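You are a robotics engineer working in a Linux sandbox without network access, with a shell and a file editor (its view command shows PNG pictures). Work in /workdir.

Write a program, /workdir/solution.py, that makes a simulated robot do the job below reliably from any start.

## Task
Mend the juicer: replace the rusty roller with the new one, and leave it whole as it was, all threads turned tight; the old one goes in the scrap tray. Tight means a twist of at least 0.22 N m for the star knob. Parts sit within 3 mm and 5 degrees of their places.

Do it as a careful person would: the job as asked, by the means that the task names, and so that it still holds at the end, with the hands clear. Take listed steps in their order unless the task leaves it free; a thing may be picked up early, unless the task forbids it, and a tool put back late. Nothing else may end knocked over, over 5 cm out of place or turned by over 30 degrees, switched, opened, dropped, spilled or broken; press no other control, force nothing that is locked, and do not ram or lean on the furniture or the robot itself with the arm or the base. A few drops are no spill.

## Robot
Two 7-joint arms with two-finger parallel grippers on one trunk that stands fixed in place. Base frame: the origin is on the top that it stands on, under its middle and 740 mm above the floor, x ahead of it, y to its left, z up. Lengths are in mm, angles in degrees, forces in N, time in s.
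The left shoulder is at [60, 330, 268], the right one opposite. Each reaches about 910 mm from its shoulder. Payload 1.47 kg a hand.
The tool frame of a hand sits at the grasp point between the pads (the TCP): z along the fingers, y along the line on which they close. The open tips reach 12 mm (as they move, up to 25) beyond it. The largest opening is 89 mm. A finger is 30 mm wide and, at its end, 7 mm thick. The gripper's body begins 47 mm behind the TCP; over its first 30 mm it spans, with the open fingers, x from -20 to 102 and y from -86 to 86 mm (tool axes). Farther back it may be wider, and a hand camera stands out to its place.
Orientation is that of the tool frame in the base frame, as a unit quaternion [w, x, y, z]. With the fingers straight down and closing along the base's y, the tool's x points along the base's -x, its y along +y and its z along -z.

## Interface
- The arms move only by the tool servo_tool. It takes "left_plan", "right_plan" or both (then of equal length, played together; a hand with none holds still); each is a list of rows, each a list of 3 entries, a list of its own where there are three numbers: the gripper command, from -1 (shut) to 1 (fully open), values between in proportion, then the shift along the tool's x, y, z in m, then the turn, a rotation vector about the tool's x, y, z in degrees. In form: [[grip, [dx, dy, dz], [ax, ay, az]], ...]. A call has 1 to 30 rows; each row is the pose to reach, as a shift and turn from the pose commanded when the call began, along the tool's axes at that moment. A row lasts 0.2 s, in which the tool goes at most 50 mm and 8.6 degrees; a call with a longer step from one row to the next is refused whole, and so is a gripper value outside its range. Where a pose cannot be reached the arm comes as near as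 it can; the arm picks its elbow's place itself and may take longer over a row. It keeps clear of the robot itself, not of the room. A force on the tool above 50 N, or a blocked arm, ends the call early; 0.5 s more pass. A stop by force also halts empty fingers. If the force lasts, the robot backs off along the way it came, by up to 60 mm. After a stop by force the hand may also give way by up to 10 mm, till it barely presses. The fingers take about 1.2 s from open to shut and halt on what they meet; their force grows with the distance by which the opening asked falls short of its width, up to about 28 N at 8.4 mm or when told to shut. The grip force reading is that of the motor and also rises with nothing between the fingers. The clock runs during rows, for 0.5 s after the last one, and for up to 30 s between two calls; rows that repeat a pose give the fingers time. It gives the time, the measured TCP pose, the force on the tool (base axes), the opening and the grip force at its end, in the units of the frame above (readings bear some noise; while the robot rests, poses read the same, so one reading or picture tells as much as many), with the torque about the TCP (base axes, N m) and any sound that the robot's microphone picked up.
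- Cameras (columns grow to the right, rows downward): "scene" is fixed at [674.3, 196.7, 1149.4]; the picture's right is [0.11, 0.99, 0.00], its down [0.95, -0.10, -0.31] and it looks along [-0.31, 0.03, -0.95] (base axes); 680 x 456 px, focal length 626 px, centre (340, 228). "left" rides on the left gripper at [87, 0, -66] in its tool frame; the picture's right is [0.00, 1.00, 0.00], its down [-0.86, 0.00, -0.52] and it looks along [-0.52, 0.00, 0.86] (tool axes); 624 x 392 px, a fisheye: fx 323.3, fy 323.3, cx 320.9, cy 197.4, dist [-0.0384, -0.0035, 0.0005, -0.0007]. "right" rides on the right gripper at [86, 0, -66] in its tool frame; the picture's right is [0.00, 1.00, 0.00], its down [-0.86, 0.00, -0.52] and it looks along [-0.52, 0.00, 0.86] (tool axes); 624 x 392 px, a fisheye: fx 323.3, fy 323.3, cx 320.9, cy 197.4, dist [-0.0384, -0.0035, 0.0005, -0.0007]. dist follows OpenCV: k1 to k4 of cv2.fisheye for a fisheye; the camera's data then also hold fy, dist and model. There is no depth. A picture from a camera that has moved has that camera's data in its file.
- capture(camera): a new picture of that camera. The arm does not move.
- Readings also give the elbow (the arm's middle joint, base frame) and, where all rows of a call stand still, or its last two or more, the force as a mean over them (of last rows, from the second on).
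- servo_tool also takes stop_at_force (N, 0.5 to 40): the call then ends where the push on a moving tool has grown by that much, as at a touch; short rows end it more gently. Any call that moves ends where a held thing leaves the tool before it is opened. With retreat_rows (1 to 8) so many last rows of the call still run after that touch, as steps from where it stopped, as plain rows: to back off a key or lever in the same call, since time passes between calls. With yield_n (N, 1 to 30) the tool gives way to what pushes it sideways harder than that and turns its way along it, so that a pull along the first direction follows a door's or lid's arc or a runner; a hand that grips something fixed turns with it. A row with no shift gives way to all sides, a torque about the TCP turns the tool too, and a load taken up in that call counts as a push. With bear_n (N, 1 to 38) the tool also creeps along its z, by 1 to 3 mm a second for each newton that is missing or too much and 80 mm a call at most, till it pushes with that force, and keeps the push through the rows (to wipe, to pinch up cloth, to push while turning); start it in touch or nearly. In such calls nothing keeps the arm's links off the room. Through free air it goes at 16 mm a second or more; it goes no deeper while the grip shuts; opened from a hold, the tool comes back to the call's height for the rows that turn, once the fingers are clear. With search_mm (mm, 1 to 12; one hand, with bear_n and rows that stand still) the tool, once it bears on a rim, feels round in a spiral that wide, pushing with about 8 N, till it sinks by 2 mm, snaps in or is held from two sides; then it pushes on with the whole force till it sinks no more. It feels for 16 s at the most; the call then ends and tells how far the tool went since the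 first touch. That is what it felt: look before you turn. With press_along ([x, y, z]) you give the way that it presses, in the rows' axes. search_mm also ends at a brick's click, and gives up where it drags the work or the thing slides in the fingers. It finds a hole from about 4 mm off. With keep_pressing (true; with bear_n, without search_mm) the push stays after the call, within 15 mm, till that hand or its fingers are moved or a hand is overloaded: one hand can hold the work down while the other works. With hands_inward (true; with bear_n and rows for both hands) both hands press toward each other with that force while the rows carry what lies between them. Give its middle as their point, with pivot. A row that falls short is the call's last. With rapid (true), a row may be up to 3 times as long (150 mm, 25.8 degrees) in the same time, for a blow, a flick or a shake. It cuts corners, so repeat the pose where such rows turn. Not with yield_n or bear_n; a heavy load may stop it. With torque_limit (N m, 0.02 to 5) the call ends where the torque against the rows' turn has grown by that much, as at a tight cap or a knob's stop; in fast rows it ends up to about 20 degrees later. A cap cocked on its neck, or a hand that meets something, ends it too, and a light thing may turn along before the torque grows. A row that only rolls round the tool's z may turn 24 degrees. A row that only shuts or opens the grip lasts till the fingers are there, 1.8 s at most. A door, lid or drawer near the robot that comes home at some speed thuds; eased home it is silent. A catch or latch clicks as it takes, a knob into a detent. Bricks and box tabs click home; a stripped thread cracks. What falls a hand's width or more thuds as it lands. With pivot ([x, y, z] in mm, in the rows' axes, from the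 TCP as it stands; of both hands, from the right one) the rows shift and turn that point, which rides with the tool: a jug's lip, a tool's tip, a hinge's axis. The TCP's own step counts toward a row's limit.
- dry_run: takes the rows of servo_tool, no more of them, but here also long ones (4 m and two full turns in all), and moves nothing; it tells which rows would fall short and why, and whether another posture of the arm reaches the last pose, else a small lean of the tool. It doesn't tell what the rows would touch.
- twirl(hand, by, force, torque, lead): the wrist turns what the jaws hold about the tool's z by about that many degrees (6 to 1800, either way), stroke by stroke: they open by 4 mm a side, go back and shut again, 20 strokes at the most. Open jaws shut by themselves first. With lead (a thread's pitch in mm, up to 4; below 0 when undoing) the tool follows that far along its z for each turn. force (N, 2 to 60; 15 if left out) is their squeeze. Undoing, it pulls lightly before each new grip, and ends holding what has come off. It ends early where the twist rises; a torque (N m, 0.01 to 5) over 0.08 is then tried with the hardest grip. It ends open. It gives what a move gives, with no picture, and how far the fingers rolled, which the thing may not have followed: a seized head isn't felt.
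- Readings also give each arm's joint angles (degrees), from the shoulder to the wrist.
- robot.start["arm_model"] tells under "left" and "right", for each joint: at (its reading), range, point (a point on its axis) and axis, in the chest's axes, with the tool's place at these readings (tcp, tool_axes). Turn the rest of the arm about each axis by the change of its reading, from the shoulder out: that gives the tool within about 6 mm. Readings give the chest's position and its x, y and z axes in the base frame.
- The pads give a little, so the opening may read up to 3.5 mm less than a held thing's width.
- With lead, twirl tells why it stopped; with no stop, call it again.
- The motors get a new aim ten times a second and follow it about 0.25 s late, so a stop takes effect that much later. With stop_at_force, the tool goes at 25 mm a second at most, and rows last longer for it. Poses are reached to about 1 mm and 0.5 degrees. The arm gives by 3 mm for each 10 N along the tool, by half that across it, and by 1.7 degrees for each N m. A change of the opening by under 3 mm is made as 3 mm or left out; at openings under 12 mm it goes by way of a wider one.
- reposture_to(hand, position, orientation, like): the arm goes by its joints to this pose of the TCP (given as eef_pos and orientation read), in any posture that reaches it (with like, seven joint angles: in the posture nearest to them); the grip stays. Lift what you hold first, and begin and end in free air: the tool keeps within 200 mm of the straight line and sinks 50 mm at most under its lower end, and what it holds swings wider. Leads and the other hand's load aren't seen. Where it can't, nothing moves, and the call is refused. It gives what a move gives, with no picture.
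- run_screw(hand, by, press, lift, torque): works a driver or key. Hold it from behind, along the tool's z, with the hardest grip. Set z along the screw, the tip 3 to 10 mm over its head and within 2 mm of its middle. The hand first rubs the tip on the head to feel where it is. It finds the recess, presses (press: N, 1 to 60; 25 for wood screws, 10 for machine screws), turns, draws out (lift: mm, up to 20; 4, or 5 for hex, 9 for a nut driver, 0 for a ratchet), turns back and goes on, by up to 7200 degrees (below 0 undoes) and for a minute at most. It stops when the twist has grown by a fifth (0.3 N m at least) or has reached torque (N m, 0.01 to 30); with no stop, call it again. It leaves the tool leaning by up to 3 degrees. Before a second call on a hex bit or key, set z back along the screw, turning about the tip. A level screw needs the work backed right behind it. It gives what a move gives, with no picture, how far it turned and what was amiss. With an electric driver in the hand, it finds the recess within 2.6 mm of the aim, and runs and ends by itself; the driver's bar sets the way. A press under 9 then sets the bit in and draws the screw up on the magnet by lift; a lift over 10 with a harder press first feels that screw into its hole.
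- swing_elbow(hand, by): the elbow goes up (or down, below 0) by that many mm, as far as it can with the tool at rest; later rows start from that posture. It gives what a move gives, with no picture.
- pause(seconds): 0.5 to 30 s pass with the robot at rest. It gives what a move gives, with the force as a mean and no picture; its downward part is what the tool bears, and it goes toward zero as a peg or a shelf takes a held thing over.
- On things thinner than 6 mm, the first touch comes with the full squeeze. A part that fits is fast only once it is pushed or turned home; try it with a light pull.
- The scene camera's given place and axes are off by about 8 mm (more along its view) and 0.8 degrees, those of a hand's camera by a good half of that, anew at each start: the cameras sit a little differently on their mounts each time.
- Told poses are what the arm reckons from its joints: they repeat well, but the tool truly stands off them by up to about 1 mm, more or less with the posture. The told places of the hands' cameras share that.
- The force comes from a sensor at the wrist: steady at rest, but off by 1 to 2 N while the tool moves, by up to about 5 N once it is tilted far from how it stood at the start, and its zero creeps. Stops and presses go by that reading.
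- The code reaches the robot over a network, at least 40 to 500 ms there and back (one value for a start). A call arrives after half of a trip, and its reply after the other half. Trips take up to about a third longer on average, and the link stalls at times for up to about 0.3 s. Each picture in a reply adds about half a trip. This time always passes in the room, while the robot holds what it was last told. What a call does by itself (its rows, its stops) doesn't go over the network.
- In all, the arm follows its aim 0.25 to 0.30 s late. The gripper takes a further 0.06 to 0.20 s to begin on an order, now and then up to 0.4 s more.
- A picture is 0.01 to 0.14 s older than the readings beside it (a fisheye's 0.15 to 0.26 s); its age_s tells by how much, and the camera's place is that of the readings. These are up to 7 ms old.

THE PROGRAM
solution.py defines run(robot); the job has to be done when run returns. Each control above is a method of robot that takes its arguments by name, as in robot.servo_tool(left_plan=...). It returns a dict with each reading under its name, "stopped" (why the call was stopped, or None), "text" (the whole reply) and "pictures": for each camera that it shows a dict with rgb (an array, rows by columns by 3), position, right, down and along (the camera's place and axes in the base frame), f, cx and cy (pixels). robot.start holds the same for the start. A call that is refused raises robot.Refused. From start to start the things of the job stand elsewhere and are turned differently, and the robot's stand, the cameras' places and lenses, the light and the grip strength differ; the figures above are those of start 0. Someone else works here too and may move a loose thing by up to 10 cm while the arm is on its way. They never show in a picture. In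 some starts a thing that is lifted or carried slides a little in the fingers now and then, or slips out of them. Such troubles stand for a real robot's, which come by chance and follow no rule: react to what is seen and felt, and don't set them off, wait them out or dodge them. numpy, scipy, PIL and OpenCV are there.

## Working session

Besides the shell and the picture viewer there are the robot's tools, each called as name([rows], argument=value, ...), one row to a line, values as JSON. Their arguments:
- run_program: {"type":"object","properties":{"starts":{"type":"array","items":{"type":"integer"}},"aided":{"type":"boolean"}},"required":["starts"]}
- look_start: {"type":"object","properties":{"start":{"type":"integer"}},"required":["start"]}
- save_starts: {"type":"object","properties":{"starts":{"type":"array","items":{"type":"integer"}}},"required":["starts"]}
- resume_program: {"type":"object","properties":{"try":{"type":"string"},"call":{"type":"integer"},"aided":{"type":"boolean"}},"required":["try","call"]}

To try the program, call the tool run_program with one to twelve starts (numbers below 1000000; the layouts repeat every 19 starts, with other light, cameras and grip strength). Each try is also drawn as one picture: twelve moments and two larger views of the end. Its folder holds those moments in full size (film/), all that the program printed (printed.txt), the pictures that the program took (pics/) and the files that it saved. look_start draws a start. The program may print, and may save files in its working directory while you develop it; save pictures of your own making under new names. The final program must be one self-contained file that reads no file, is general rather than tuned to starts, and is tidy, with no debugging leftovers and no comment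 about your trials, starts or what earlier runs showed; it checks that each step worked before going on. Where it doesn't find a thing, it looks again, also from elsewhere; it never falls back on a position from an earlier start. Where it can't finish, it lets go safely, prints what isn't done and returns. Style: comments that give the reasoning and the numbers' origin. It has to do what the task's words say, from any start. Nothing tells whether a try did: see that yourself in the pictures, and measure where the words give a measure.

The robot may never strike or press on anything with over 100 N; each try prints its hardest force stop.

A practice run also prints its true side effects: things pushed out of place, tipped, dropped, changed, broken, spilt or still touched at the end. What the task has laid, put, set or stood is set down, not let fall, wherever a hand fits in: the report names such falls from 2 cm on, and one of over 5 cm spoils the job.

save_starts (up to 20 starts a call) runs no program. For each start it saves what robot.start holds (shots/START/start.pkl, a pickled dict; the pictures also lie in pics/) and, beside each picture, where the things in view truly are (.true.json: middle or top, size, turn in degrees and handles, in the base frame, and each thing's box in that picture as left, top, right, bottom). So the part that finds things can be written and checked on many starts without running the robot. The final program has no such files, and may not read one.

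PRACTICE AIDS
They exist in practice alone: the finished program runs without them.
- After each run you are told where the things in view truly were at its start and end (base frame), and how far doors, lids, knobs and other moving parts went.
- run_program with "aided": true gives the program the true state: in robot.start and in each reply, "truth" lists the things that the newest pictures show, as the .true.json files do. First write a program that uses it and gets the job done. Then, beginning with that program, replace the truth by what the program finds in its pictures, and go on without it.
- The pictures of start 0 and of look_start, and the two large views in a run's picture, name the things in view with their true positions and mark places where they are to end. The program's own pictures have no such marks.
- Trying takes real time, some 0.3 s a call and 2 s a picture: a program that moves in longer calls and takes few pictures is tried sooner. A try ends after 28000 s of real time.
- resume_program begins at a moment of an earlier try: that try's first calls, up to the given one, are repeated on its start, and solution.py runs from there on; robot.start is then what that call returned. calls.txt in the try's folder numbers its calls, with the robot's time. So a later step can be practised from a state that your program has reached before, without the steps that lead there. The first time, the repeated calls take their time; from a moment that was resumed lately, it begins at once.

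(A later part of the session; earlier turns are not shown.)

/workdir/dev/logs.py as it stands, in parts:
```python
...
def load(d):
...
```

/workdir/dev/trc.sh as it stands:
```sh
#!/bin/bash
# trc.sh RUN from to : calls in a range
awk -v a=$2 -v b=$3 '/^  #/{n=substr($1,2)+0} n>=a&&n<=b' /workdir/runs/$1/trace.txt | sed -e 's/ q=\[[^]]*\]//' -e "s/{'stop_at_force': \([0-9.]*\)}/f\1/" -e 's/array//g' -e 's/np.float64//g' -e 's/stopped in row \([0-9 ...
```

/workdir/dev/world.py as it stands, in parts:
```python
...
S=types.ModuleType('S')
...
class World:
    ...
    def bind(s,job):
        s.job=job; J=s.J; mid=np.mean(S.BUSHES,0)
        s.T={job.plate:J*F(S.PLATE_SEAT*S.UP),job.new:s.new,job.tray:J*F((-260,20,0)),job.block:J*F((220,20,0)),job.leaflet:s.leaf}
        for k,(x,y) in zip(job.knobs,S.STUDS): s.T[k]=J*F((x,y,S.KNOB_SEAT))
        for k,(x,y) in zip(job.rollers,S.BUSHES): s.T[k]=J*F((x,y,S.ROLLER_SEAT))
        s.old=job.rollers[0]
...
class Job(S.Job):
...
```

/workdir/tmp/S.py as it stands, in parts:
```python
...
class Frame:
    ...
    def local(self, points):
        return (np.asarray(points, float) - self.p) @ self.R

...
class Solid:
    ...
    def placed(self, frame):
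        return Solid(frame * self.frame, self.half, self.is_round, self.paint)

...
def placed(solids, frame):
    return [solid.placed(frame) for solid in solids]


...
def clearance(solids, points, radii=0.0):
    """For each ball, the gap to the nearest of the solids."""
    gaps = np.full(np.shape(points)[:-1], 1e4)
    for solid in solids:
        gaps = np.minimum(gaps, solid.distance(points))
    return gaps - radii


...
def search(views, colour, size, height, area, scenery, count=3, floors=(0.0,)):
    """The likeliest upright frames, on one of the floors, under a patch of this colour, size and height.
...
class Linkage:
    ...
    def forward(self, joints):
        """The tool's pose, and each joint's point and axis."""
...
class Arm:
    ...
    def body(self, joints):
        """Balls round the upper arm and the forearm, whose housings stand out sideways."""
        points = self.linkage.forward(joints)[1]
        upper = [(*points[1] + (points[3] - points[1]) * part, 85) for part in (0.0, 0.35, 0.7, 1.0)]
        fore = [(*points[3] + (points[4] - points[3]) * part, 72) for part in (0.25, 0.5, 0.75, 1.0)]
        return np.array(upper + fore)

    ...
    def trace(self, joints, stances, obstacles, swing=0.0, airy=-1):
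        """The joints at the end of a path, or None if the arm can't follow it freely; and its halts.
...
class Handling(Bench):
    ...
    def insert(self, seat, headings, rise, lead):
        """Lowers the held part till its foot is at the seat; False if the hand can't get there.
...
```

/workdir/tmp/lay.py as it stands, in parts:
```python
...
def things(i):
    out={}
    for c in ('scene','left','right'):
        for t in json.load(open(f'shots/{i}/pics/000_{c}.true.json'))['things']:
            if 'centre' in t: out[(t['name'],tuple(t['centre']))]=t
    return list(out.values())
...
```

```bash
cd /workdir && cat dev/world.py && ls shots
```

```text
"""kinematic stand-in for the robot and the things, to test planning and recovery offline"""
import pickle,sys,os,time,numpy as np,itertools,traceback
os.environ['OMP_NUM_THREADS']='1'
sys.path.insert(0,'/workdir'); sys.path.insert(0,'/workdir/tmp')
os.chdir('/workdir')
import types,glob
S=types.ModuleType('S')
_src=''.join(open(p).read() for p in sorted(glob.glob('/workdir/src/*.py')))
_src=''.join(('\n' if '# DEV' in l else l) for l in _src.splitlines(True))
open('/workdir/tmp/S.py','w').write(_src)
exec(compile(_src,'/workdir/tmp/S.py','exec'),S.__dict__)
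from scipy.spatial.transform import Rotation
from lay import things
np.set_printoptions(precision=1,suppress=True,linewidth=170)
V=int(os.environ.get('V',0))
LOG=[]
def dbg(*a):
    if a[0] in('TROUBLE','GAVE UP'): LOG.append(' '.join(map(str,a)))
    if V and a[0] not in('stroke','on'): print(*a)
S.dbg=dbg; S._tb=traceback
F=S.Frame
class World:
    class Refused(Exception): pass
    def __init__(s,i,seed=0,slip=0,mover=0,jitter=0):
        s.rng=np.random.default_rng(seed); s.slip=slip; s.mover=mover
        s.start=pickle.load(open(f'/workdir/shots/{i}/start.pkl','rb')); s.state=dict(s.start); s.state.pop('pictures'); s.state['stopped']=None; s.state['text']=''
        s.K={h:S.Linkage(s.start['arm_model'][h],F(s.start['chest position'],np.array(s.start['chest axes']).T)) for h in('left','right')}
        t=things(i); pl=[x for x in t if x['name']=='green cheek plate'][0]
        s.J=S.upright(np.array(pl['centre'])-S.turn(S.UP,pl['yaw'])@[0,6.4,pl['centre'][2]],pl['yaw'])
        s.new=None; s.leaf=None
        for x in t:
            if x['name']=='roller' and np.linalg.norm(s.J.local(x['centre'])[:2])>60:
                s.new=F(x['centre'],S.turn(S.UP,x['yaw'])@S.turn((1,0,0),x['tilt']))
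            if x['name']=='leaflet':
                s.leaf=S.upright(np.array(x['centre'])*(1,1,0),x['yaw'])*F((0,-67,0))
        s.new=s.new or NEW.get(i%19) and NEW[i%19](s.J)
        s.leaf=s.leaf or LEAF.get(i%19) and LEAF[i%19](s.J)
        if jitter:
            D=F(np.r_[s.rng.normal(0,jitter,2),0]); s.J=D*s.J; s.new=D*s.new; s.leaf=s.leaf and D*s.leaf
        s.held=None; s.calls=0; s.worst=(1e9,''); s.events=[]
    def bind(s,job):
        s.job=job; J=s.J; mid=np.mean(S.BUSHES,0)
        s.T={job.plate:J*F(S.PLATE_SEAT*S.UP),job.new:s.new,job.tray:J*F((-260,20,0)),job.block:J*F((220,20,0)),job.leaflet:s.leaf}
        for k,(x,y) in zip(job.knobs,S.STUDS): s.T[k]=J*F((x,y,S.KNOB_SEAT))
        for k,(x,y) in zip(job.rollers,S.BUSHES): s.T[k]=J*F((x,y,S.ROLLER_SEAT))
        s.old=job.rollers[0]
    def pose(s,h):
        st=s.state; w,x,y,z=st[h+'_orientation']; return F(st[h+'_eef_pos'],Rotation.from_quat([x,y,z,w]).as_matrix())
    def threaded(s,p):
        if not isinstance(p,S.Knob): return None
        q=s.J.local(s.T[p].p)
        return q[2]-S.KNOB_SEAT if abs(abs(q[0])-84)<3 and abs(q[1])<3 and q[2]<S.KNOB_SEAT+6.01 else None
    def solids(s,*without):
        out=S.placed(S.ROOM+S.BED+S.FITTINGS,s.J)+S.MAST
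        for p,T in s.T.items():
            if T is not None and p not in without: out+=S.placed(p.model,T)
        return out
    def free(s,p,T,gap=3):
        b=S.covering_balls(S.placed(p.model,T)); so=[x for x in s.solids(p) if x.paint!='wood']+s.job.arm.column()+s.job.idle.column()
        return S.clearance(so,b[:,:3],b[:,3]).min()>gap and s.J.local(T.p)[1]>-290
    def settle(s,p,T):
        q=s.J.local(T.p)
        if isinstance(p,S.Roller):
            if T.R[2,2]<0: T=T*S.HALF_TURN
            if T.R[2,2]>0.97 and np.linalg.norm(q[:2]-S.BUSHES[0])<4: return s.J*F((*S.BUSHES[0],82))
            if T.R[2,2]>0.97 and np.linalg.norm(q[:2]-(220,20))<4: return s.J*F((220,20,65))
            tq=s.T[s.job.tray].local(T.p)
            if abs(tq[0])<80 and abs(tq[1])<50: return S.pointing(s.T[s.job.tray]((0,0,26)),s.T[s.job.tray].R[:,0])
            return s.fall(p,T,0.02,0)
        if isinstance(p,S.Knob):
            if abs(abs(q[0])-84)<3 and abs(q[1])<3 and q[2]>120: return s.J*F((np.sign(q[0])*84,0,min(q[2],137)))
            return s.fall(p,T,0.02,0)
        if np.linalg.norm(q[:2])<3: return s.J*F((0,0,123))
        return S.upright(T.p*(1,1,0),T.yaw)
    def fall(s,p,T,spin,speed):
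        import phys
        T=phys.fall(S,p.model,T,s.solids(p)+s.job.arm.column()+s.job.idle.column(),s.rng,spin,speed)
        return T*S.HALF_TURN if isinstance(p,S.Roller) and T.R[2,2]<0 else T
    def drop(s):
        p=s.held; s.held=None
        T=s.fall(p,s.T[p],2.0,0.06)
        s.T[p]=T; s.events.append(f'drop {p.name} {s.J.local(T.p)} ax{s.J.R.T@T.R[:,2]}')
        if V: print('!!',s.events[-1])
    def due(s,d):
        """slip=n: one slip for a part of kind n (1 knob, 2 plate, 3 rusty, 4 new), at a chance point of its way"""
        kind=1 if isinstance(s.held,S.Knob) else 2 if s.held is s.job.plate else 3 if s.held is s.old else 4
        if kind!=s.slip: return False
        if not hasattr(s,'way'): s.way=s.rng.uniform(20,{1:900,2:900,3:450,4:550}[kind])
        s.way-=d
        if s.way<0: s.slip=0; return True
    def shove(s):
        loose=[p for p,T in s.T.items() if T is not None and p is not s.held and p.handled and T.p[2]<63 and not (p is s.old)]
        if not loose: return
        p=min(loose,key=lambda p:np.linalg.norm(s.T[p].p-s.job.arm.pose.p))
        if np.linalg.norm(s.T[p].p-s.job.arm.pose.p)<90: return
        for _ in range(20):
            T=s.T[p].shifted(s.rng.uniform(40,100)*S.level(s.rng.uniform(0,360)))
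            if s.free(p,T,20): s.T[p]=T; s.events.append(f'move {p.name} {s.J.local(T.p)}'); break
        if V: print('!!',s.events[-1:])
    def run_rows(s,h,rows):
        st=s.state; P=s.pose(h); q=np.array(st[h+'_joint angles'],float); pd=np.zeros(3); Q=P; out=[]
        for g,d,r in rows:
            d=np.array(d)*1000; N=P.nudged(np.r_[d,r]); tv=S.turn_vector(Q.R.T@N.R)
            n=int(max(np.linalg.norm(N.p-Q.p)/50,np.linalg.norm(tv)/12))+1
            for j in range(n):
                M=F(Q.p+(N.p-Q.p)*(j+1)/n,Q.R@Rotation.from_rotvec(tv*(j+1)/n,degrees=True).as_matrix())
                K=s.K[h]; K.range=K.range+(-2.5,2.5); q2=K.follow(q,M); K.range=K.range-(-2.5,2.5)
                if q2 is None: return out+[None]
                q=q2
            out.append((N,q,np.linalg.norm(d-pd),tv)); pd=d; Q=N
        return out
    def servo_tool(s,**k):
        h='left' if 'left_plan' in k else 'right'; st=s.state; rows=k[h+'_plan']; s.calls+=1
        if not 1<=len(rows)<=30: raise s.Refused('rows')
        arm=[a for a in s.job.arms if a.hand==h][0]; other=[a for a in s.job.arms if a.hand!=h][0]
        want=(rows[0][0]+1)*44.5; P=s.pose(h); st['stopped']=None; force=0
        if s.held is not None and arm is s.job.arm and want>s.w:
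            s.T[s.held]=s.settle(s.held,s.T[s.held]); s.held=None
        if s.held is None and arm is s.job.arm and want<10 and st[h+'_opening']>10:
            for p,T in s.T.items():
                if p.handled and T is not None:
                    c=P.local(T((0,6.5,37.5)) if p is s.job.plate else T((0,0,p.middle)))
                    if abs(c[1])<8 and np.linalg.norm(c-(0,0,12))<30: s.held=p; s.w=p.width+3; s.grip=(P.inverse()*T).shifted((0,-c[1],0))
        st[h+'_opening']=s.held.width if s.held is not None and arm is s.job.arm else want
        for step in s.run_rows(h,rows):
            if step is None: st['text']='out of reach'; s.events.append('SHORT '+'/'.join(f.name for f in traceback.extract_stack()[-7:-3])); break
            N,q,d,tv=step
            if not(d<=50.01 and (np.linalg.norm(tv)<=8.6 or (np.linalg.norm(tv[:2])<1e-3 and abs(tv[2])<=24))): raise s.Refused(f'step {d} {tv}')
            x,y,z,w=Rotation.from_matrix(N.R).as_quat(); st.update({h+'_eef_pos':N.p,h+'_orientation':[w,x,y,z],h+'_joint angles':q}); st['t']+=0.2; s.q6=min(getattr(s,'q6',99),q[5]); s.q5=max(getattr(s,'q5',0),abs(q[4]))
            if s.held is not None and arm is s.job.arm:
                gap=s.threaded(s.held)
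                if gap is not None and (gap<5.99 or tv[2]>1):
                    gap=min(6,gap-tv[2]/360); s.T[s.held]=F((*s.T[s.held].p[:2],S.KNOB_SEAT+max(gap,0)),s.T[s.held].R); force=-8*(gap<5.99)
                    if gap<=0 and 'torque_limit' in k: st['stopped']='the torque grew'; break
                else:
                    s.T[s.held]=N*s.grip
                    if s.due(d) and N.p[2]>70 and (N.p[2]>P.p[2] or 'stop_at_force' not in k): s.drop(); st['stopped']='it left the tool'; st[h+'_opening']=0; break
            if d>0.1 or abs(tv[2])>1:
                b=S.hand_balls(st[h+'_opening']); near=[p for p,T in s.T.items() if T is not None and p.handled and (p is s.held or np.linalg.norm(N.local(T.p)[:2])<12)]
                so=s.solids(*near)+other.solids(); g=S.clearance(so+arm.column(),N(b[:,:3]),b[:,3]).min(); b=arm.body(q)[1:]; g2=S.clearance(so,b[:,:3],b[:,3]).min()
                if min(g,g2)<s.worst[0] and not any(f.name in('let_go','pick_up') for f in traceback.extract_stack()[-8:]): s.worst=(round(min(g,g2),1),('hand ' if g<g2 else 'arm ')+'/'.join(f.name for f in traceback.extract_stack()[-8:-3]))
        if 'stop_at_force' not in k and s.rng.random()<s.mover: s.shove()
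        st['t']+=0.9; st[h+'_ft_force']=[0,0,force]
        return dict(st)
    def reposture_to(s,hand,position,orientation,like):
        K=s.K[hand]; q=np.array(s.state[hand+'_joint angles'],float); s.state['stopped']=None; s.state['t']+=1.3
        s.q3=max(getattr(s,'q3',0),abs(q[2])*(hand==s.job.arm.hand and s.job.views!=[])); s.dev=max(getattr(s,'dev',0),np.linalg.norm(K.forward((q+like)/2)[0].p-position)); s.nrep=getattr(s,'nrep',0)+1
        s.state[hand+'_joint angles']=np.array(like)
        return dict(s.state)
    def twirl(s,**k): return {**s.state,'stopped':'the twist at the wrist rose to the torque asked for'}
    def dry_run(s,**k):
        h='left' if 'left_plan' in k else 'right'
        return dict(text='rows fall short' if None in s.run_rows(h,k[h+'_plan']) else 'ok',stopped=None)
    def capture(s,camera): return dict(text='',stopped=None,pictures=s.start['pictures'])
NEW={}; LEAF={5:lambda J:J*S.upright((0,290,0),0),3:lambda J:J*S.upright((-28.7,307.7,0),-0.8)}
class Dummy:
    def __init__(s,arm): s.P=arm.pose; s.told=s.camera=F()
class Job(S.Job):
    def look(s): return Dummy(s.arm)
    def spot_juicer(s,views): return s.robot.J.nudged(np.r_[s.robot.rng.normal(0,5,2),0,0,0,0.5])
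    def rustiness(s,p): return float(p is s.rollers[0])
    def bare(s,points,views): return np.ones(len(points))
    def check_grip(s): pass
    def locate(s,part,views,area=None):
        T=s.robot.T[part]
        if T is None: return False
        if area is None and np.abs(T.p-part.pose.p)[:2].max()>170: return False
        def sees(v):
            q=v.P.local(T.p)-(87,0,-66); q=np.array([q[1],q@(-.86,0,-.52),q@(-.52,0,.86)]); a=np.arctan2(np.hypot(*q[:2]),q[2])*323*q[:2]/np.hypot(*q[:2])
            return abs(a[0])<290 and abs(a[1])<190
        if not any(map(sees,views)): return False
        if len(views)==1 and part.pose is not None and abs(T.R[2,2]-part.pose.R[2,2])>0.3: return False
        if isinstance(part,S.Roller) and T.R[2,2]<0: T=T*S.HALF_TURN
        part.pose=T.shifted(np.r_[s.robot.rng.normal(0,0.3,2),0])
        if isinstance(part,S.Roller) and part.standing and part.home: part.pose=S.upright(part.pose.p,part.home.yaw)
        return True
def touch_down(s,goal,force,slowly): s.feel(goal,force); return 0.0
S.Arm.touch_down=touch_down
S.fit=lambda views,model,pose,*a,**k:(W.J,0.7)
def go(i,seed=0,**k):
    global W
    W=World(i,seed,**k); job=Job(W); W.bind(job); LOG.clear(); t0=time.time()
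    if W.new is None or W.leaf is None: return print(i,'no truth',W.new is None,W.leaf is None)
    done='DONE'
    for name,step in job.steps():
        if V: print('STEP',name)
        try: job.insist(step)
        except S.Trouble as e:
            done=f'FAILED {name}: {e}'; break
    ok=all(W.threaded(k_) is not None and W.threaded(k_)<0.1 for k_ in job.knobs) and np.linalg.norm(W.J.local(W.T[job.new].p)-(23.5,-13.6,82))<3 and np.linalg.norm(W.T[job.tray].local(W.T[W.old].p))<40
    print(i,seed,done,'ok' if ok else 'NOT OK',f"t={W.state['t']:.0f} cpu={time.time()-t0:.0f} rep={W.nrep},{W.dev:.1f},{W.q3:.0f} q5={W.q5:.0f} q6={W.q6:.0f} worst={float(W.worst[0])} {W.worst[1] if W.worst[0]<1.5 else ''}",W.events[:6] or '',*[ '\n     '+l[:150] for l in list(dict.fromkeys(LOG))[:4] if V or not ok or not(k.get('slip') or W.mover)],flush=True)
    return job
if __name__=='__main__':
    k={a.split('=')[0]:float(a.split('=')[1]) for a in sys.argv[1:] if '=' in a}; seed=int(k.pop('seed',0))
    for i in [int(a) for a in sys.argv[1:] if '=' not in a] or range(19): go(i,seed*100+i,**k)
0
1
10
107
11
12
13
14
15
16
17
18
19
2
23
24
25
26
27
28
3
31
33
36
4
43
44
5
50
6
62
63
69
7
8
82
88
9
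```

```bash
cd /workdir && cat > tmp/s1.py <<'EOF'
import pickle,glob,numpy as np,sys,os
sys.path.insert(0,'/workdir/tmp')
from lay import things
np.set_printoptions(precision=0,suppress=True,linewidth=200)
ids=sorted(map(int,os.listdir('shots')),key=lambda i:(i%19,i))
for i in ids:
    if i%19 not in (12,6,14,0,5): continue
    s=pickle.load(open(f'shots/{i}/start.pkl','rb'))
    t=things(i); pl=[x for x in t if x['name']=='green cheek plate'][0]
    print(i%19,i,np.array(s['left_eef_pos']),np.array(s['left_joint angles']),np.array(s['right_eef_pos']),np.array(s['right_joint angles']),np.array(pl['centre'][:2]))
EOF
python3 tmp/s1.py | tr -s ' '; V=1 python3 dev/world.py 31 2>&1 | head -20 | cut -c1-200
```

```text
0 0 [348. 435. 345.] [-47. -36. 19. 127. 11. 87. 148.] [ 550. -330. 357.] [ -67. 50. 108. 89. -48. 104. -146.] [356. 280.]
0 19 [346. 397. 398.] [-43. -36. 19. 119. 11. 96. 153.] [ 434. -330. 357.] [ 71. -38. -49. 114. -28. 92. -153.] [356. 280.]
5 5 [318. -41. 412.] [ 44. -3. 10. 90. 0. 93. -125.] [ 329. -461. 438.] [-56. -33. 18. 110. 10. 101. 142.] [ 316. -321.]
5 24 [392. -9. 399.] [ 39. 1. 7. 87. -0. 92. -134.] [ 331. -503. 360.] [-58. -32. 18. 123. 9. 88. 137.] [ 316. -321.]
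5 43 [462. -21. 344.] [ 32. 12. 10. 84. -2. 85. -137.] [ 320. -415. 381.] [-52. -42. 20. 124. 14. 96. 145.] [ 316. -321.]
5 62 [456. -80. 365.] [ 43. 21. 4. 67. -2. 92. -133.] [ 390. -427. 449.] [-55. -25. 27. 101. 11. 101. 152.] [ 316. -321.]
6 6 [463. -11. 345.] [ 31. 10. 11. 85. -2. 84. -138.] [ 331. -500. 359.] [-58. -32. 18. 123. 9. 88. 138.] [ 316. -321.]
6 25 [314. -63. 434.] [ 54. 2. 4. 80. -0. 98. -123.] [ 423. -454. 388.] [-57. -20. 30. 108. 10. 90. 152.] [ 316. -321.]
6 44 [390. -38. 322.] [ 42. 3. 7. 98. -0. 79. -132.] [ 337. -501. 436.] [-59. -27. 18. 107. 8. 99. 139.] [ 316. -321.]
6 63 [318. -36. 367.] [ 46. -5. 8. 100. 1. 85. -126.] [ 344. -354. 419.] [ 74. -55. -36. 113. -32. 113. -142.] [ 316. -321.]
6 82 [319. -38. 414.] [ 44. -3. 10. 90. 1. 93. -126.] [ 329. -365. 424.] [-55. -43. 25. 115. 18. 104. 149.] [ 316. -321.]
12 12 [427. 496. 350.] [-58. -17. 28. 112. 8. 83. 148.] [386. 69. 348.] [ 47. 8. 4. 88. -1. 84. -129.] [316. 250.]
12 31 [337. 367. 364.] [ 61. -56. -36. 125. -30. 103. -149.] [314. 62. 420.] [ 52. 1. 5. 84. -0. 95. -123.] [316. 250.]
12 50 [326. 457. 413.] [-54. -35. 18. 116. 10. 98. 142.] [316. 55. 402.] [ 49. -1. 8. 90. 0. 92. -124.] [316. 250.]
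12 69 [335. 413. 451.] [-57. -35. 23. 108. 14. 105. 146.] [318. 39. 398.] [ 51. -4. 4. 93. 0. 91. -125.] [316. 250.]
12 88 [376. 519. 364.] [-61. -23. 23. 115. 9. 86. 140.] [462. 10. 359.] [ 30. 11. 12. 83. -2. 87. -138.] [316. 250.]
12 107 [428. 476. 444.] [-76. -18. 42. 93. 12. 99. 147.] [463. 5. 375.] [ 33. 11. 8. 80. -1. 90. -139.] [316. 250.]
14 14 [463. -8. 364.] [ 32. 10. 9. 82. -2. 88. -139.] [ 400. -424. 377.] [-55. -28. 29. 115. 13. 90. 151.] [ 316. -321.]
14 33 [318. -31. 406.] [ 44. -5. 9. 93. 1. 92. -126.] [ 360. -456. 402.] [-59. -31. 24. 114. 12. 95. 144.] [ 316. -321.]
STEP finding the juicer and its parts
TROUBLE the juicer could not be measured ['survey']
TROUBLE the juicer could not be measured ['survey']
TROUBLE the juicer could not be measured ['survey']
TROUBLE the juicer could not be measured ['survey']
TROUBLE the juicer could not be measured ['survey']
TROUBLE the juicer could not be measured ['survey']
TROUBLE the juicer could not be measured ['survey']
TROUBLE the juicer could not be measured ['survey']
TROUBLE the juicer could not be measured ['survey']
Traceback (most recent call last):
  File "/workdir/dev/world.py", line 195, in <module>
    for i in [int(a) for a in sys.argv[1:] if '=' not in a] or range(19): go(i,seed*100+i,**k)
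                                                                          ~~^^^^^^^^^^^^^^^^^^
  File "/workdir/dev/world.py", line 191, in go
    print(i,seed,done,'ok' if ok else 'NOT OK',f"t={W.state['t']:.0f} cpu={time.time()-t0:.0f} rep={W.nrep},{W.dev:.1f},{W.q3:.0f} q5={W.q5:.0f} q6={W.q6:.0f} worst={float(W.worst[0])} {W.worst[1] if 
                                                                                                    ^^^^^^
AttributeError: 'World' object has no attribute 'nrep'
```

```bash
cd /workdir && W=260 dev/trc.sh 024_start25 0 8 | head -14; echo; W=200 dev/trc.sh 024_start33 600 690 | grep -v "^locate" | head -40
```

```text
STEP finding the juicer and its parts
 #1 reposture_to t=2.2 survey/park_idle/travel/swing_elbow l n=0 {'position': [313.9, -62.7, 433.7], 'orientation': [0.0, 0.000999997500009375, 0.9999975000093749, 0.00199999500001875], 'like': [35.85607042605116, 2.247737012741085, 22.096385691602137, 80.3052
 #3 t=7.2 park_idle/travel/move/move l n=20 p=[314.8 108.2 433.9] h=-54.7 ti=0.0 F=[-0.1 0. -0.1] T=[ 0. -0.03 0. ] op=0.0 gf=22.9
 #4 t=11.7 park_idle/travel/move/move l n=16 p=[233.2 229.1 354.9] h=-0.1 ti=-0.5 F=[-0.1 -0.1 -0.3] T=[ 0.01 -0.01 0. ] op=0.0 gf=22.9 STOP 15: the arm was bl
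TROUBLE a move through free air ended early (15: the arm was blocked (forearm on something outside); the commanded pose is now the measured one) ['survey', 'park_idle', 'travel', 'move', 'move']
 #5 t=13.7 recover/feel l n=6 f25.0 p=[233.1 228.7 374.9] h=-0.1 ti=-0.5 F=[-0.05 0.02 -0.24] T=[-0.02 -0.01 0. ] op=0.0 gf=22.8
 #7 t=17.8 park_idle/travel/move/move l n=7 p=[257.7 132. 329.8] h=-14.9 ti=0.0 F=[-0.1 0. 0.1] T=[ 0. -0.02 0. ] op=0.0 gf=22.7
 #8 reposture_to t=19.2 survey/travel/swing_elbow r n=0 {'position': [422.9, -454.2, 387.5], 'orientation': [0.0, 0.000999999500000375, 0.999999500000375, 0.0], 'like': [-38.534971627565234, -18.020283130165417, 15.844374761861, 108.27729699911085, 4.852856336

 #601 t=905.8 look_down_on/travel/move/move r n=16 p=[ 278. -407.9 299.6] h=25.4 ti=0.1 F=[ 0.4 0.14 -0.5 ] T=[ 0.02 0.07 -0.01] op=56.3 gf=0.0
 #602 reposture_to t=906.9 seek/look_down_on/travel/swing_elbow r n=0 {'position': [278.0920233251467, -407.7632513265378, 299.8], 'orientation': [-3.474077416844068e-20, 0.9752608772014809, 0.2210564
 #603 capture {'camera': 'right'} reach_for/seek/look_down_on/look
 #605 t=914.0 look_down_on/travel/move/move r n=19 p=[ 253.9 -443.1 222. ] h=-94.3 ti=-0.0 F=[ 0.4 -0.1 -0.5] T=[0.04 0.07 0. ] op=56.3 gf=0.1
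 #606 reposture_to t=915.1 inspect/look_down_on/travel/swing_elbow r n=0 {'position': [253.89872364080566, -443.13477422404594, 222.0], 'orientation': [0.0005000774004938638, -0.6802327946357011, 0.73
 #607 reposture_to t=916.1 inspect/look_down_on/travel/swing_elbow r n=0 {'position': [253.89872364080566, -443.13477422404594, 222.0], 'orientation': [0.0005000774004938638, -0.6802327946357011, 0.73
 #608 capture {'camera': 'right'} seek/inspect/look_down_on/look
 #610 t=919.3 look_down_on/travel/move/move r n=11 p=[ 278.4 -428.7 222.1] h=-24.5 ti=0.0 F=[ 0.4 0. -0.6] T=[0.01 0.05 0. ] op=56.3 gf=0.0
 #611 reposture_to t=920.4 inspect/look_down_on/travel/swing_elbow r n=0 {'position': [278.472926133864, -428.60451241966115, 222.05], 'orientation': [0.0, 0.9774692197931186, -0.21107800538434132, 0.
 #612 capture {'camera': 'right'} seek/inspect/look_down_on/look
 #614 t=923.7 look_down_on/travel/move/move r n=12 p=[ 273.7 -400.5 222.2] h=45.6 ti=0.0 F=[ 0.4 0. -0.6] T=[0.02 0.05 0. ] op=56.3 gf=0.2
 #615 reposture_to t=924.8 inspect/look_down_on/travel/swing_elbow r n=0 {'position': [273.44985871090523, -400.41645308691255, 222.1], 'orientation': [0.0, 0.9215438321098726, 0.3882743430877849, 0.0
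 #616 capture {'camera': 'right'} seek/inspect/look_down_on/look
 #618 t=930.3 go_above/travel/move/move r n=13 p=[ 226.3 -404.8 174.7] h=-24.3 ti=-11.9 F=[ 0.3 0. -0.5] T=[0.02 0.05 0.01] op=72.3 gf=0.0
 #620 capture {'camera': 'right'} fit_new_roller/reach_for/descend/look
 #621 t=933.5 fit_new_roller/reach_for/descend/feel r n=10 f5.0 p=[ 226.6 -405.4 135. ] h=-24.1 ti=-12.2 F=[ 0.38 0.2 -0.46] T=[0. 0.04 0.02] op=72.3 gf=0.1
 #622 capture {'camera': 'right'} fit_new_roller/reach_for/descend/look
 #623 t=936.7 fit_new_roller/reach_for/descend/feel r n=10 f5.0 p=[ 226.6 -405.2 94.9] h=-24.1 ti=-12.2 F=[ 0.46 0.03 -0.64] T=[0.02 0.07 0.02] op=72.3 gf=0.1
 #624 t=938.9 fit_new_roller/pick_up/grip r n=1 p=[ 226.7 -405.2 95. ] h=-24.2 ti=-12.2 F=[ 0.45 0.07 -0.46] T=[0.01 0.08 0.02] op=44.0 gf=28.0
grip new roller [ 8.01 0. 32.03] [-0.21 -0. -0.98]
 held err [ 0.02 -0.87 -0.01] tilt 1 slant 12.2
 #625 t=941.5 fit_new_roller/pick_up/lift/feel r n=10 f18.0 p=[ 226.4 -405. 134.9] h=-24.3 ti=-12.1 F=[ 0.3 0.03 -5.49] T=[ 0.04 0.08 -0.01] op=44.0 gf=27.4
 #627 t=946.3 go_above/travel/move/move r n=20 p=[ 301.8 -362.7 249.4] h=82.0 ti=-12.4 F=[ 0.5 0.1 -5.5] T=[-0.04 0.07 -0.02] op=44.0 gf=27.5
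 #628 t=948.0 go_above/travel/move/move r n=5 p=[ 317.4 -354. 249.5] h=105.0 ti=-12.4 F=[ 0.4 0.2 -5.4] T=[-0.03 0.06 -0.02] op=44.0 gf=28.0
 #630 capture {'camera': 'right'} fit_new_roller/insert/check_grip/look
in hand new roller [0. 0. 0.78] 0.57 | [-0.61 0.5 1.34] [ 0.53 -1.18 0.1 ] 0.93
 held err [1.4 0.88 0.63] tilt 1 slant 13.3
 #631 t=953.0 fit_new_roller/insert/feel r n=20 f5.0 p=[ 318.1 -352.8 153.9] h=105.1 ti=-12.9 F=[ 0.5 0.1 -5.3] T=[-0.01 0.07 -0.03] op=44.0 gf=27.5
 #632 t=954.4 fit_new_roller/insert/feel r n=4 f5.0 p=[ 317.7 -352.7 144.6] h=105.0 ti=-13.4 F=[ 0.52 -0.08 -5.44] T=[ 0.01 0.07 -0.02] op=44.0 gf=27.5
 #633 capture {'camera': 'right'} fit_new_roller/insert/check_grip/look
in hand new roller [0. 0. 0.1] 0.82 | [-1.97 -0.16 -0.4 ] [ 0.05 0.7 -0.03] 0.86
 held err [0.6 1.11 0.99] tilt 1 slant 13.3
 #634 t=956.1 fit_new_roller/insert/feel r n=4 f5.0 p=[ 317.9 -352.9 139.2] h=105.0 ti=-13.4 F=[ 0.48 0.07 -5.43] T=[-0.02 0.06 -0.02] op=44.0 gf=27.2
 #635 t=959.2 fit_new_roller/insert/touch_down/feel r n=16 f7.0 p=[ 318.2 -352.7 115.4] h=105.0 ti=-13.3 F=[ 0. 0.4 -3.2] T=[ 0.04 0.09 -0.01] op=44.0 gf=28.0 STOP 13: the force on 
depth 1.9016807128261632 [-0.03 -0.2 1.9 ]
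 #636 t=960.5 fit_new_roller/let_go/grip r n=1 p=[ 318.2 -352.7 115.4] h=105.0 ti=-13.3 F=[ 0.44 0.18 -1.06] T=[-0.02 0.08 -0.04] op=56.3 gf=0.0
 #637 t=964.7 fit_new_roller/let_go/lift/feel r n=18 f18.0 p=[ 318.3 -352.2 195.2] h=105.0 ti=-13.3 F=[ 0.49 -0.02 -0.55] T=[ 0. 0.08 -0.03] op=56.3 gf=0.0
 #638 capture {'camera': 'right'} fit_new_roller/confirm/look
STEP putting the cheek plate back
 #640 t=970.8 go_above/travel/move/move r n=20 p=[ 182. -404.2 388.3] h=-0.6 ti=-28.7 F=[ 0.4 0.1 -0.5] T=[0.01 0.09 0.01] op=47.7 gf=0.0
```

View /workdir/runs/024_start25/film.png

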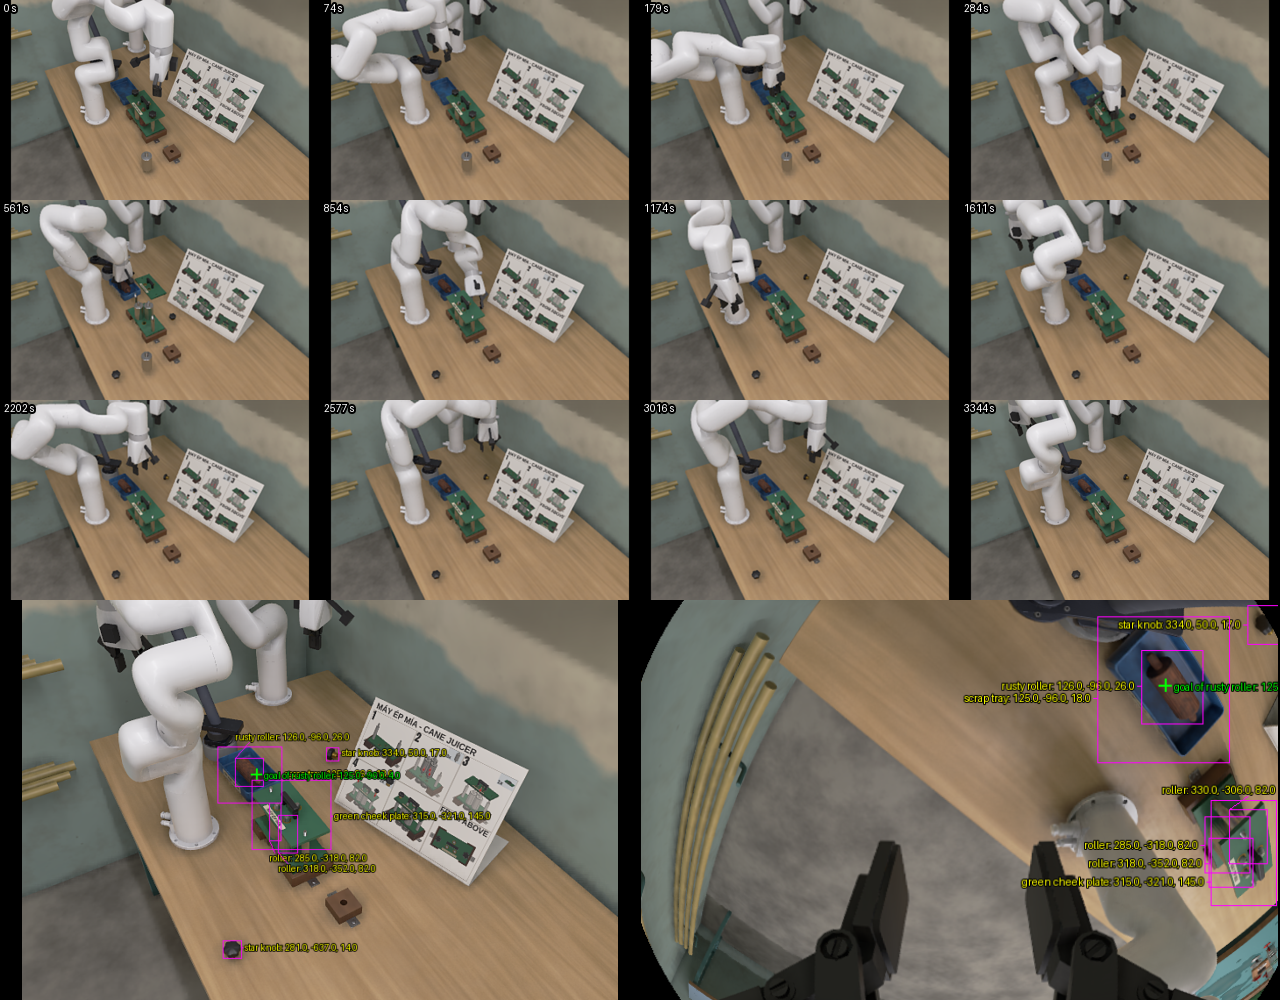

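save_starts(starts=[200,201,202,203,204,205,206,207,208,209,210,211,212,213,214,215,216,217,218,219])

```text
shots/200: start.pkl, pics/000_scene.true.json, pics/000_right.true.json, pics/000_left.true.json
shots/201: start.pkl, pics/000_scene.true.json, pics/000_right.true.json, pics/000_left.true.json
shots/202: start.pkl, pics/000_scene.true.json, pics/000_right.true.json, pics/000_left.true.json
shots/203: start.pkl, pics/000_scene.true.json, pics/000_right.true.json, pics/000_left.true.json
shots/204: start.pkl, pics/000_scene.true.json, pics/000_right.true.json, pics/000_left.true.json
shots/205: start.pkl, pics/000_scene.true.json, pics/000_right.true.json, pics/000_left.true.json
shots/206: start.pkl, pics/000_scene.true.json, pics/000_right.true.json, pics/000_left.true.json
shots/207: start.pkl, pics/000_scene.true.json, pics/000_right.true.json, pics/000_left.true.json
shots/208: start.pkl, pics/000_scene.true.json, pics/000_right.true.json, pics/000_left.true.json
shots/209: start.pkl, pics/000_scene.true.json, pics/000_right.true.json, pics/000_left.true.json
shots/210: start.pkl, pics/000_scene.true.json, pics/000_right.true.json, pics/000_left.true.json
shots/211: start.pkl, pics/000_scene.true.json, pics/000_right.true.json, pics/000_left.true.json
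shots/212: start.pkl, pics/000_scene.true.json, pics/000_right.true.json, pics/000_left.true.json
shots/213: start.pkl, pics/000_scene.true.json, pics/000_right.true.json, pics/000_left.true.json
shots/214: start.pkl, pics/000_scene.true.json, pics/000_right.true.json, pics/000_left.true.json
shots/215: start.pkl, pics/000_scene.true.json, pics/000_right.true.json, pics/000_left.true.json
shots/216: start.pkl, pics/000_scene.true.json, pics/000_right.true.json, pics/000_left.true.json
shots/217: start.pkl, pics/000_scene.true.json, pics/000_right.true.json, pics/000_left.true.json
shots/218: start.pkl, pics/000_scene.true.json, pics/000_right.true.json, pics/000_left.true.json
shots/219: start.pkl, pics/000_scene.true.json, pics/000_right.true.json, pics/000_left.true.json
```

```bash
cd /workdir && grep -E "^  #[1-7] " runs/024_start25/trace.txt | grep -o "^  #[0-9]*\|q=\[[^]]*\]" | paste - - ; cat > tmp/s2.py <<'EOF'
import sys; sys.path.insert(0,'/workdir/dev')
import world as Wd, numpy as np, re
from world import S,F,World,Job
W=Wd.W=World(25); job=Job(W); W.bind(job)
line=[l for l in open('runs/024_start25/trace.txt') if l.startswith('  #4 ')][0]
q=np.array([float(x) for x in re.search(r'q=\[([^]]*)\]',line).group(1).replace(',',' ').split()])
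arm=job.arms[0]; T,p,a=arm.linkage.forward(q); print(q,T.p); print(W.J.local(p)); b=arm.body(q)
for s in S.placed(S.ROOM,W.J)+S.MAST: print(W.J.local(s.frame.p),S.clearance([s],b[:,:3],b[:,3]))
EOF
python3 tmp/s2.py; ls runs/024_start25/film; grep -m3 juicer runs/024_start25/trace.txt | cut -c1-250
```

```text
  #1	q=[  54    2    4   80    0   98 -123]
  #3	q=[ 24 -24  12 105   5  98 -19]
  #4	q=[  9 -55  11 136   9  99  16]
  #5	q=[  9 -54  10 132   8 101  16]
  #7	q=[ 14 -43  21 134  14  88  14]
[  9. -55.  11. 136.   9.  99.  16.] [231.2 226.3 356.4]
[[-641.3  285.6  268. ]
 [-641.3  285.6  268. ]
 [-835.5  144.5  436.1]
 [-805.7  153.9  478.3]
 [-511.4  298.3  604. ]
 [-511.4  298.3  604. ]
 [-445.4  334.   506.2]]
[ -0. 105. -20.] [183.  256.6 334.  404.8 438.7 469.1 500.6 532. ]
[250. 625. 700.] [179.4 225.5 271.6 311.1 288.  251.9 215.8 179.7]
[-937.5 -150.   700. ] [148.7  91.2  33.6 -15.7  70.9 144.4 218.  291.6]
[-827.5 -635.   700. ] [487.7 430.9 379.  338.9 390.5 438.7 494.8 556.6]
[-15.  480.  692.5] [369.3 350.1 355.3 378.8 305.9 221.2 139.1  64.2]
[-345.   480.   642.5] [342.8 354.  388.4 432.9 360.3 275.6 193.  112.2]
[320.  480.  642.5] [ 911.3  953.7 1004.4 1053.7  985.1  904.5  825.2  747.1]
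[-450.4    9.9   46. ] [250.2 296.3 360.6 425.2 433.3 442.1 463.3 495.5]
[-468.8   -8.4   98. ] [257.6 304.4 358.6 409.8 430.1 441.2 455.3 479. ]
[-520.4  -60.1  450. ] [238.1 233.5 237.1 246.5 233.1 228.7 247.1 285.1]
00_0s.png
01_74s.png
02_179s.png
03_284s.png
04_561s.png
05_854s.png
06_1174s.png
07_1611s.png
08_2202s.png
09_2577s.png
10_3016s.png
11_3344s.png
STEP finding the juicer and its parts
juicer [ 310.26 -324.6     0.  ] -44.977831554658074 0.7816774193548387 8 [ 0.78  1.89 -0.34] [-0.17 -0.01 -0.15] coarse off [-1.85 -2.08  0.  ]
```

```bash
cd /workdir && grep -E "^  #1 " runs/024_start25/trace.txt | cut -c200-900; cat dev/rec.py | head -60; cat > tmp/s3.py <<'EOF'
import re,glob,numpy as np,ast
n=bad=0
for f in sorted(glob.glob('runs/02[0-4]*/trace.txt')):
    for l in open(f):
        if 'reposture_to' in l and "'like'" in l and 'q=[' in l:
            like=np.array(ast.literal_eval(re.search(r"'like': (\[[^]]*\])",l).group(1))); q=np.array([float(x) for x in re.search(r'q=\[([^]]*)\]',l).group(1).split()])
            n+=1
            if np.abs(like-q).max()>5: bad+=1; print(f[5:16],l.split()[0],l.split()[3],like.round(),q) if bad<25 else 0
        elif 'reposture_to' in l: print('?',l[:200])
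print(bad,n)
EOF
python3 tmp/s3.py | tr -s ' ' | cut -c1-200 | head -40
```

```text
85607042605116, 2.247737012741085, 22.096385691602137, 80.30526872248754, -0.9114707144149148, 97.79971478025783, -122.3554577382227]} p=[313.8 -62.6 433.8] h=179.9 ti=0.0 F=[0. 0. 0.] T=[ 0.   -0.01  0.  ] op=88.7 gf=0.0 q=[  54    2    4   80    0   98 -123]


# ---- development recorder (not part of the final program) ----
import pickle as _pickle, time as _time, traceback as _tb
np.set_printoptions(precision=2, suppress=True, linewidth=170)
_LOG=open('trace.txt','w')
def dbg(*a): print(*a,file=_LOG,flush=True)
class Recorder:
    def __init__(s, robot):
        s._r=robot; s.start=robot.start; s.Refused=robot.Refused; s.n=0; s.f=open('log.pkl','wb'); s.truth=robot.start.get('truth')
        s.tag=''; s.t=0; s._dump('start',{},robot.start)
    def _dump(s,name,k,rep):
        rep=dict(rep); 
        if rep.get('pictures'):
            rep['pictures']={c:{**{a:b for a,b in p.items() if a!='rgb'},'png':cv2.imencode('.png',p['rgb'])[1].tobytes()} for c,p in rep['pictures'].items()}
        _pickle.dump((name,k,rep,getattr(s,'tag','')),s.f); s.f.flush()
    def __getattr__(s,name):
        fn=getattr(s._r,name)
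        def call(**k):
            s.n+=1
            rep=fn(**k)
            if rep.get('truth'): s.truth=rep['truth']
            s._dump(name,k,rep)
            st=[f.name for f in _tb.extract_stack()[:-1] if f.name not in('call','play','order','insist','<lambda>','run','<module>','_run','main','_run_code','_run_module_as_main')][-4:]
            h='left' if 'left_plan' in k or k.get('hand')=='left' else 'right'
            if h+'_eef_pos' in rep and name!='dry_run':
                s.t=rep['t']
                w,x,y,z=rep[h+'_orientation']; P=Frame(rep[h+'_eef_pos'],Rotation.from_quat([x,y,z,w]).as_matrix())
                o={a:b for a,b in k.items() if not a.endswith('_plan') and a!='hand'}
                dbg(f"  #{s.n} {'' if name=='servo_tool' else name} t={rep['t']:.1f} {'/'.join(st)} {h[0]} n={len(k.get(h+'_plan',[]))} {o or ''} p={P.p} h={heading_of(P):.1f} ti={tilt_of(P):.1f} F={np.array(rep.get(h+'_mean force',rep[h+'_ft_force']))} T={np.array(rep[h+'_wrist_torque'])} op={rep[h+'_opening']} gf={rep[h+'_grasp_force']} q={np.round(rep[h+'_joint angles']).astype(int)}"+(f" STOP {rep['stopped'][:45]}" if rep['stopped'] else '')+(' SHORT' if 'out of reach' in rep['text'] else '')+''.join(' SOUND '+l for l in rep['text'].split('\n') if 'sound' in l.lower() or 'heard' in l.lower()))
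            elif name=='dry_run':
                if 'fall short' in rep['text']: dbg(f"  #{s.n} dry {rep['text'][:260]!r}")
            else: dbg(f"  #{s.n} {name} {k} {'/'.join(st)}")
            return rep
        return call
def _mid(part): return {'star knob':(0,0,14),'cheek plate':(0,6.5,22)}.get(part.name,(0,0,0))
def _near(job,p): return min([t for t in job.robot.truth if 'centre' in t],key=lambda t:np.linalg.norm(t['centre']-p))
def dbg_held(job):
    if not job.robot.start.get('truth'): return
    arm,part=job.arm,job.held; mid=_mid(part); t=_near(job,arm.pose(part.grip(mid)))
    dbg('   held err',arm.pose.local(t['centre'])-part.grip(mid),'tilt',t['tilt'],'slant',round(slant(part.grip),1))
def dbg_err(job,part,pose):
    if not job.robot.start.get('truth') or pose is None or not part.handled: return ''
    p=pose(_mid(part)); t=_near(job,p); return f"err {(p-t['centre']).round(1)} {t['name'][:6]} tilt {t['tilt']}"
020_start0/ #29 survey/park_idle/travel/swing_elbow [-70. 69. 148. 118. -36. 122. 60.] [-76. 66. 148. 119. -34. 119. 55.]
020_start0/ #30 survey/park_idle/travel/swing_elbow [-65. 72. 149. 118. -37. 125. 64.] [-77. 65. 148. 119. -33. 118. 54.]
020_start0/ #35 survey/park_idle/travel/swing_elbow [-67. 72. 152. 120. -33. 124. 89.] [-76. 68. 151. 121. -31. 120. 82.]
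020_start0/ #36 survey/park_idle/travel/swing_elbow [-62. 74. 152. 120. -35. 127. 93.] [-77. 67. 151. 121. -31. 119. 81.]
020_start0/ #37 survey/park_idle/travel/swing_elbow [-58. 77. 153. 119. -36. 130. 97.] [-78. 66. 151. 121. -30. 118. 80.]
020_start0/ #44 survey/park_idle/travel/swing_elbow [-55. 77. 156. 121. -32. 131. 127.] [-66. 73. 154. 122. -30. 125. 117.]
020_start0/ #62 recover/unwind/travel/swing_elbow [ 10. 47. 89. 26. -67. 127. 15.] [ 11. 50. 103. 25. -81. 131. 16.]
020_start0/ #63 recover/unwind/travel/swing_elbow [ 11. 45. 79. 26. -58. 125. 14.] [ 10. 47. 87. 27. -65. 126. 15.]
020_start0/ #64 recover/unwind/travel/swing_elbow [ 10. 43. 71. 29. -49. 122. 14.] [ 10. 44. 76. 28. -54. 124. 14.]
020_start0/ #125 reach_for/go_above/travel/swing_elbow [ 11. -6. -23. 112. -2. 74. 2.] [ 4. -6. -15. 112. -2. 74. 1.]
020_start0/ #262 scrap/lay_in_tray/travel/swing_elbow [ 69. -53. -18. 145. -24. 87. 92.] [ 64. -52. -14. 146. -22. 85. 89.]
020_start0/ #266 scrap/lay_in_tray/travel/swing_elbow [ 91. -39. -19. 162. -29. 68. 136.] [ 86. -38. -13. 162. -26. 66. 134.]
020_start0/ #297 reach_for/go_above/travel/swing_elbow [ 5. 2. -14. 115. 0. 64. -2.] [ 22. 2. -32. 115. 1. 64. -2.]
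020_start0/ #298 reach_for/go_above/travel/swing_elbow [-13. 2. 4. 115. -0. 64. -1.] [ -1. 2. -9. 115. 0. 64. -2.]
020_start0/ #485 insert/go_above/travel/swing_elbow [ 25. 2. 24. 145. -1. 33. 1.] [ 7. 2. 41. 145. -3. 33. 2.]
020_start0/ #486 insert/go_above/travel/swing_elbow [ 43. 2. 6. 145. -0. 33. 0.] [ 33. 2. 16. 145. -1. 34. 1.]
020_start10 #94 park/go_above/travel/swing_elbow [ 11. -7. 4. 153. 0. 33. -0.] [ 6. -7. 9. 153. 1. 33. -1.]
020_start11 #1 survey/park_idle/travel/swing_elbow [ 30. -5. 21. 86. 2. 98. -128.] [ 36. -5. 15. 86. 1. 98. -128.]
020_start11 #202 find_tray/look_down_on/travel/swing_elbow [ 87. -42. 0. 147. -13. 87. 133.] [ 82. -42. 5. 147. -11. 86. 131.]
020_start2/ #137 park/go_above/travel/swing_elbow [ 22. 5. -3. 140. 0. 35. -0.] [ 29. 5. -11. 140. 1. 35. -1.]
020_start4/ #205 find_tray/look_down_on/travel/swing_elbow [ 87. -41. 0. 147. -13. 87. 134.] [ 82. -41. 4. 147. -11. 86. 132.]
020_start7/ #247 inspect/look_down_on/travel/swing_elbow [137. -15. -3. 140. -1. 54. 67.] [130. -15. 4. 140. 1. 54. 65.]
020_start7/ #251 reach_for/go_above/travel/swing_elbow [146. -5. 16. 136. -42. 73. 133.] [136. -5. 26. 136. -41. 72. 132.]
020_start7/ #252 reach_for/go_above/travel/swing_elbow [164. -4. -1. 136. -43. 74. 134.] [157. -4. 5. 136. -43. 74. 134.]
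198 2134
```

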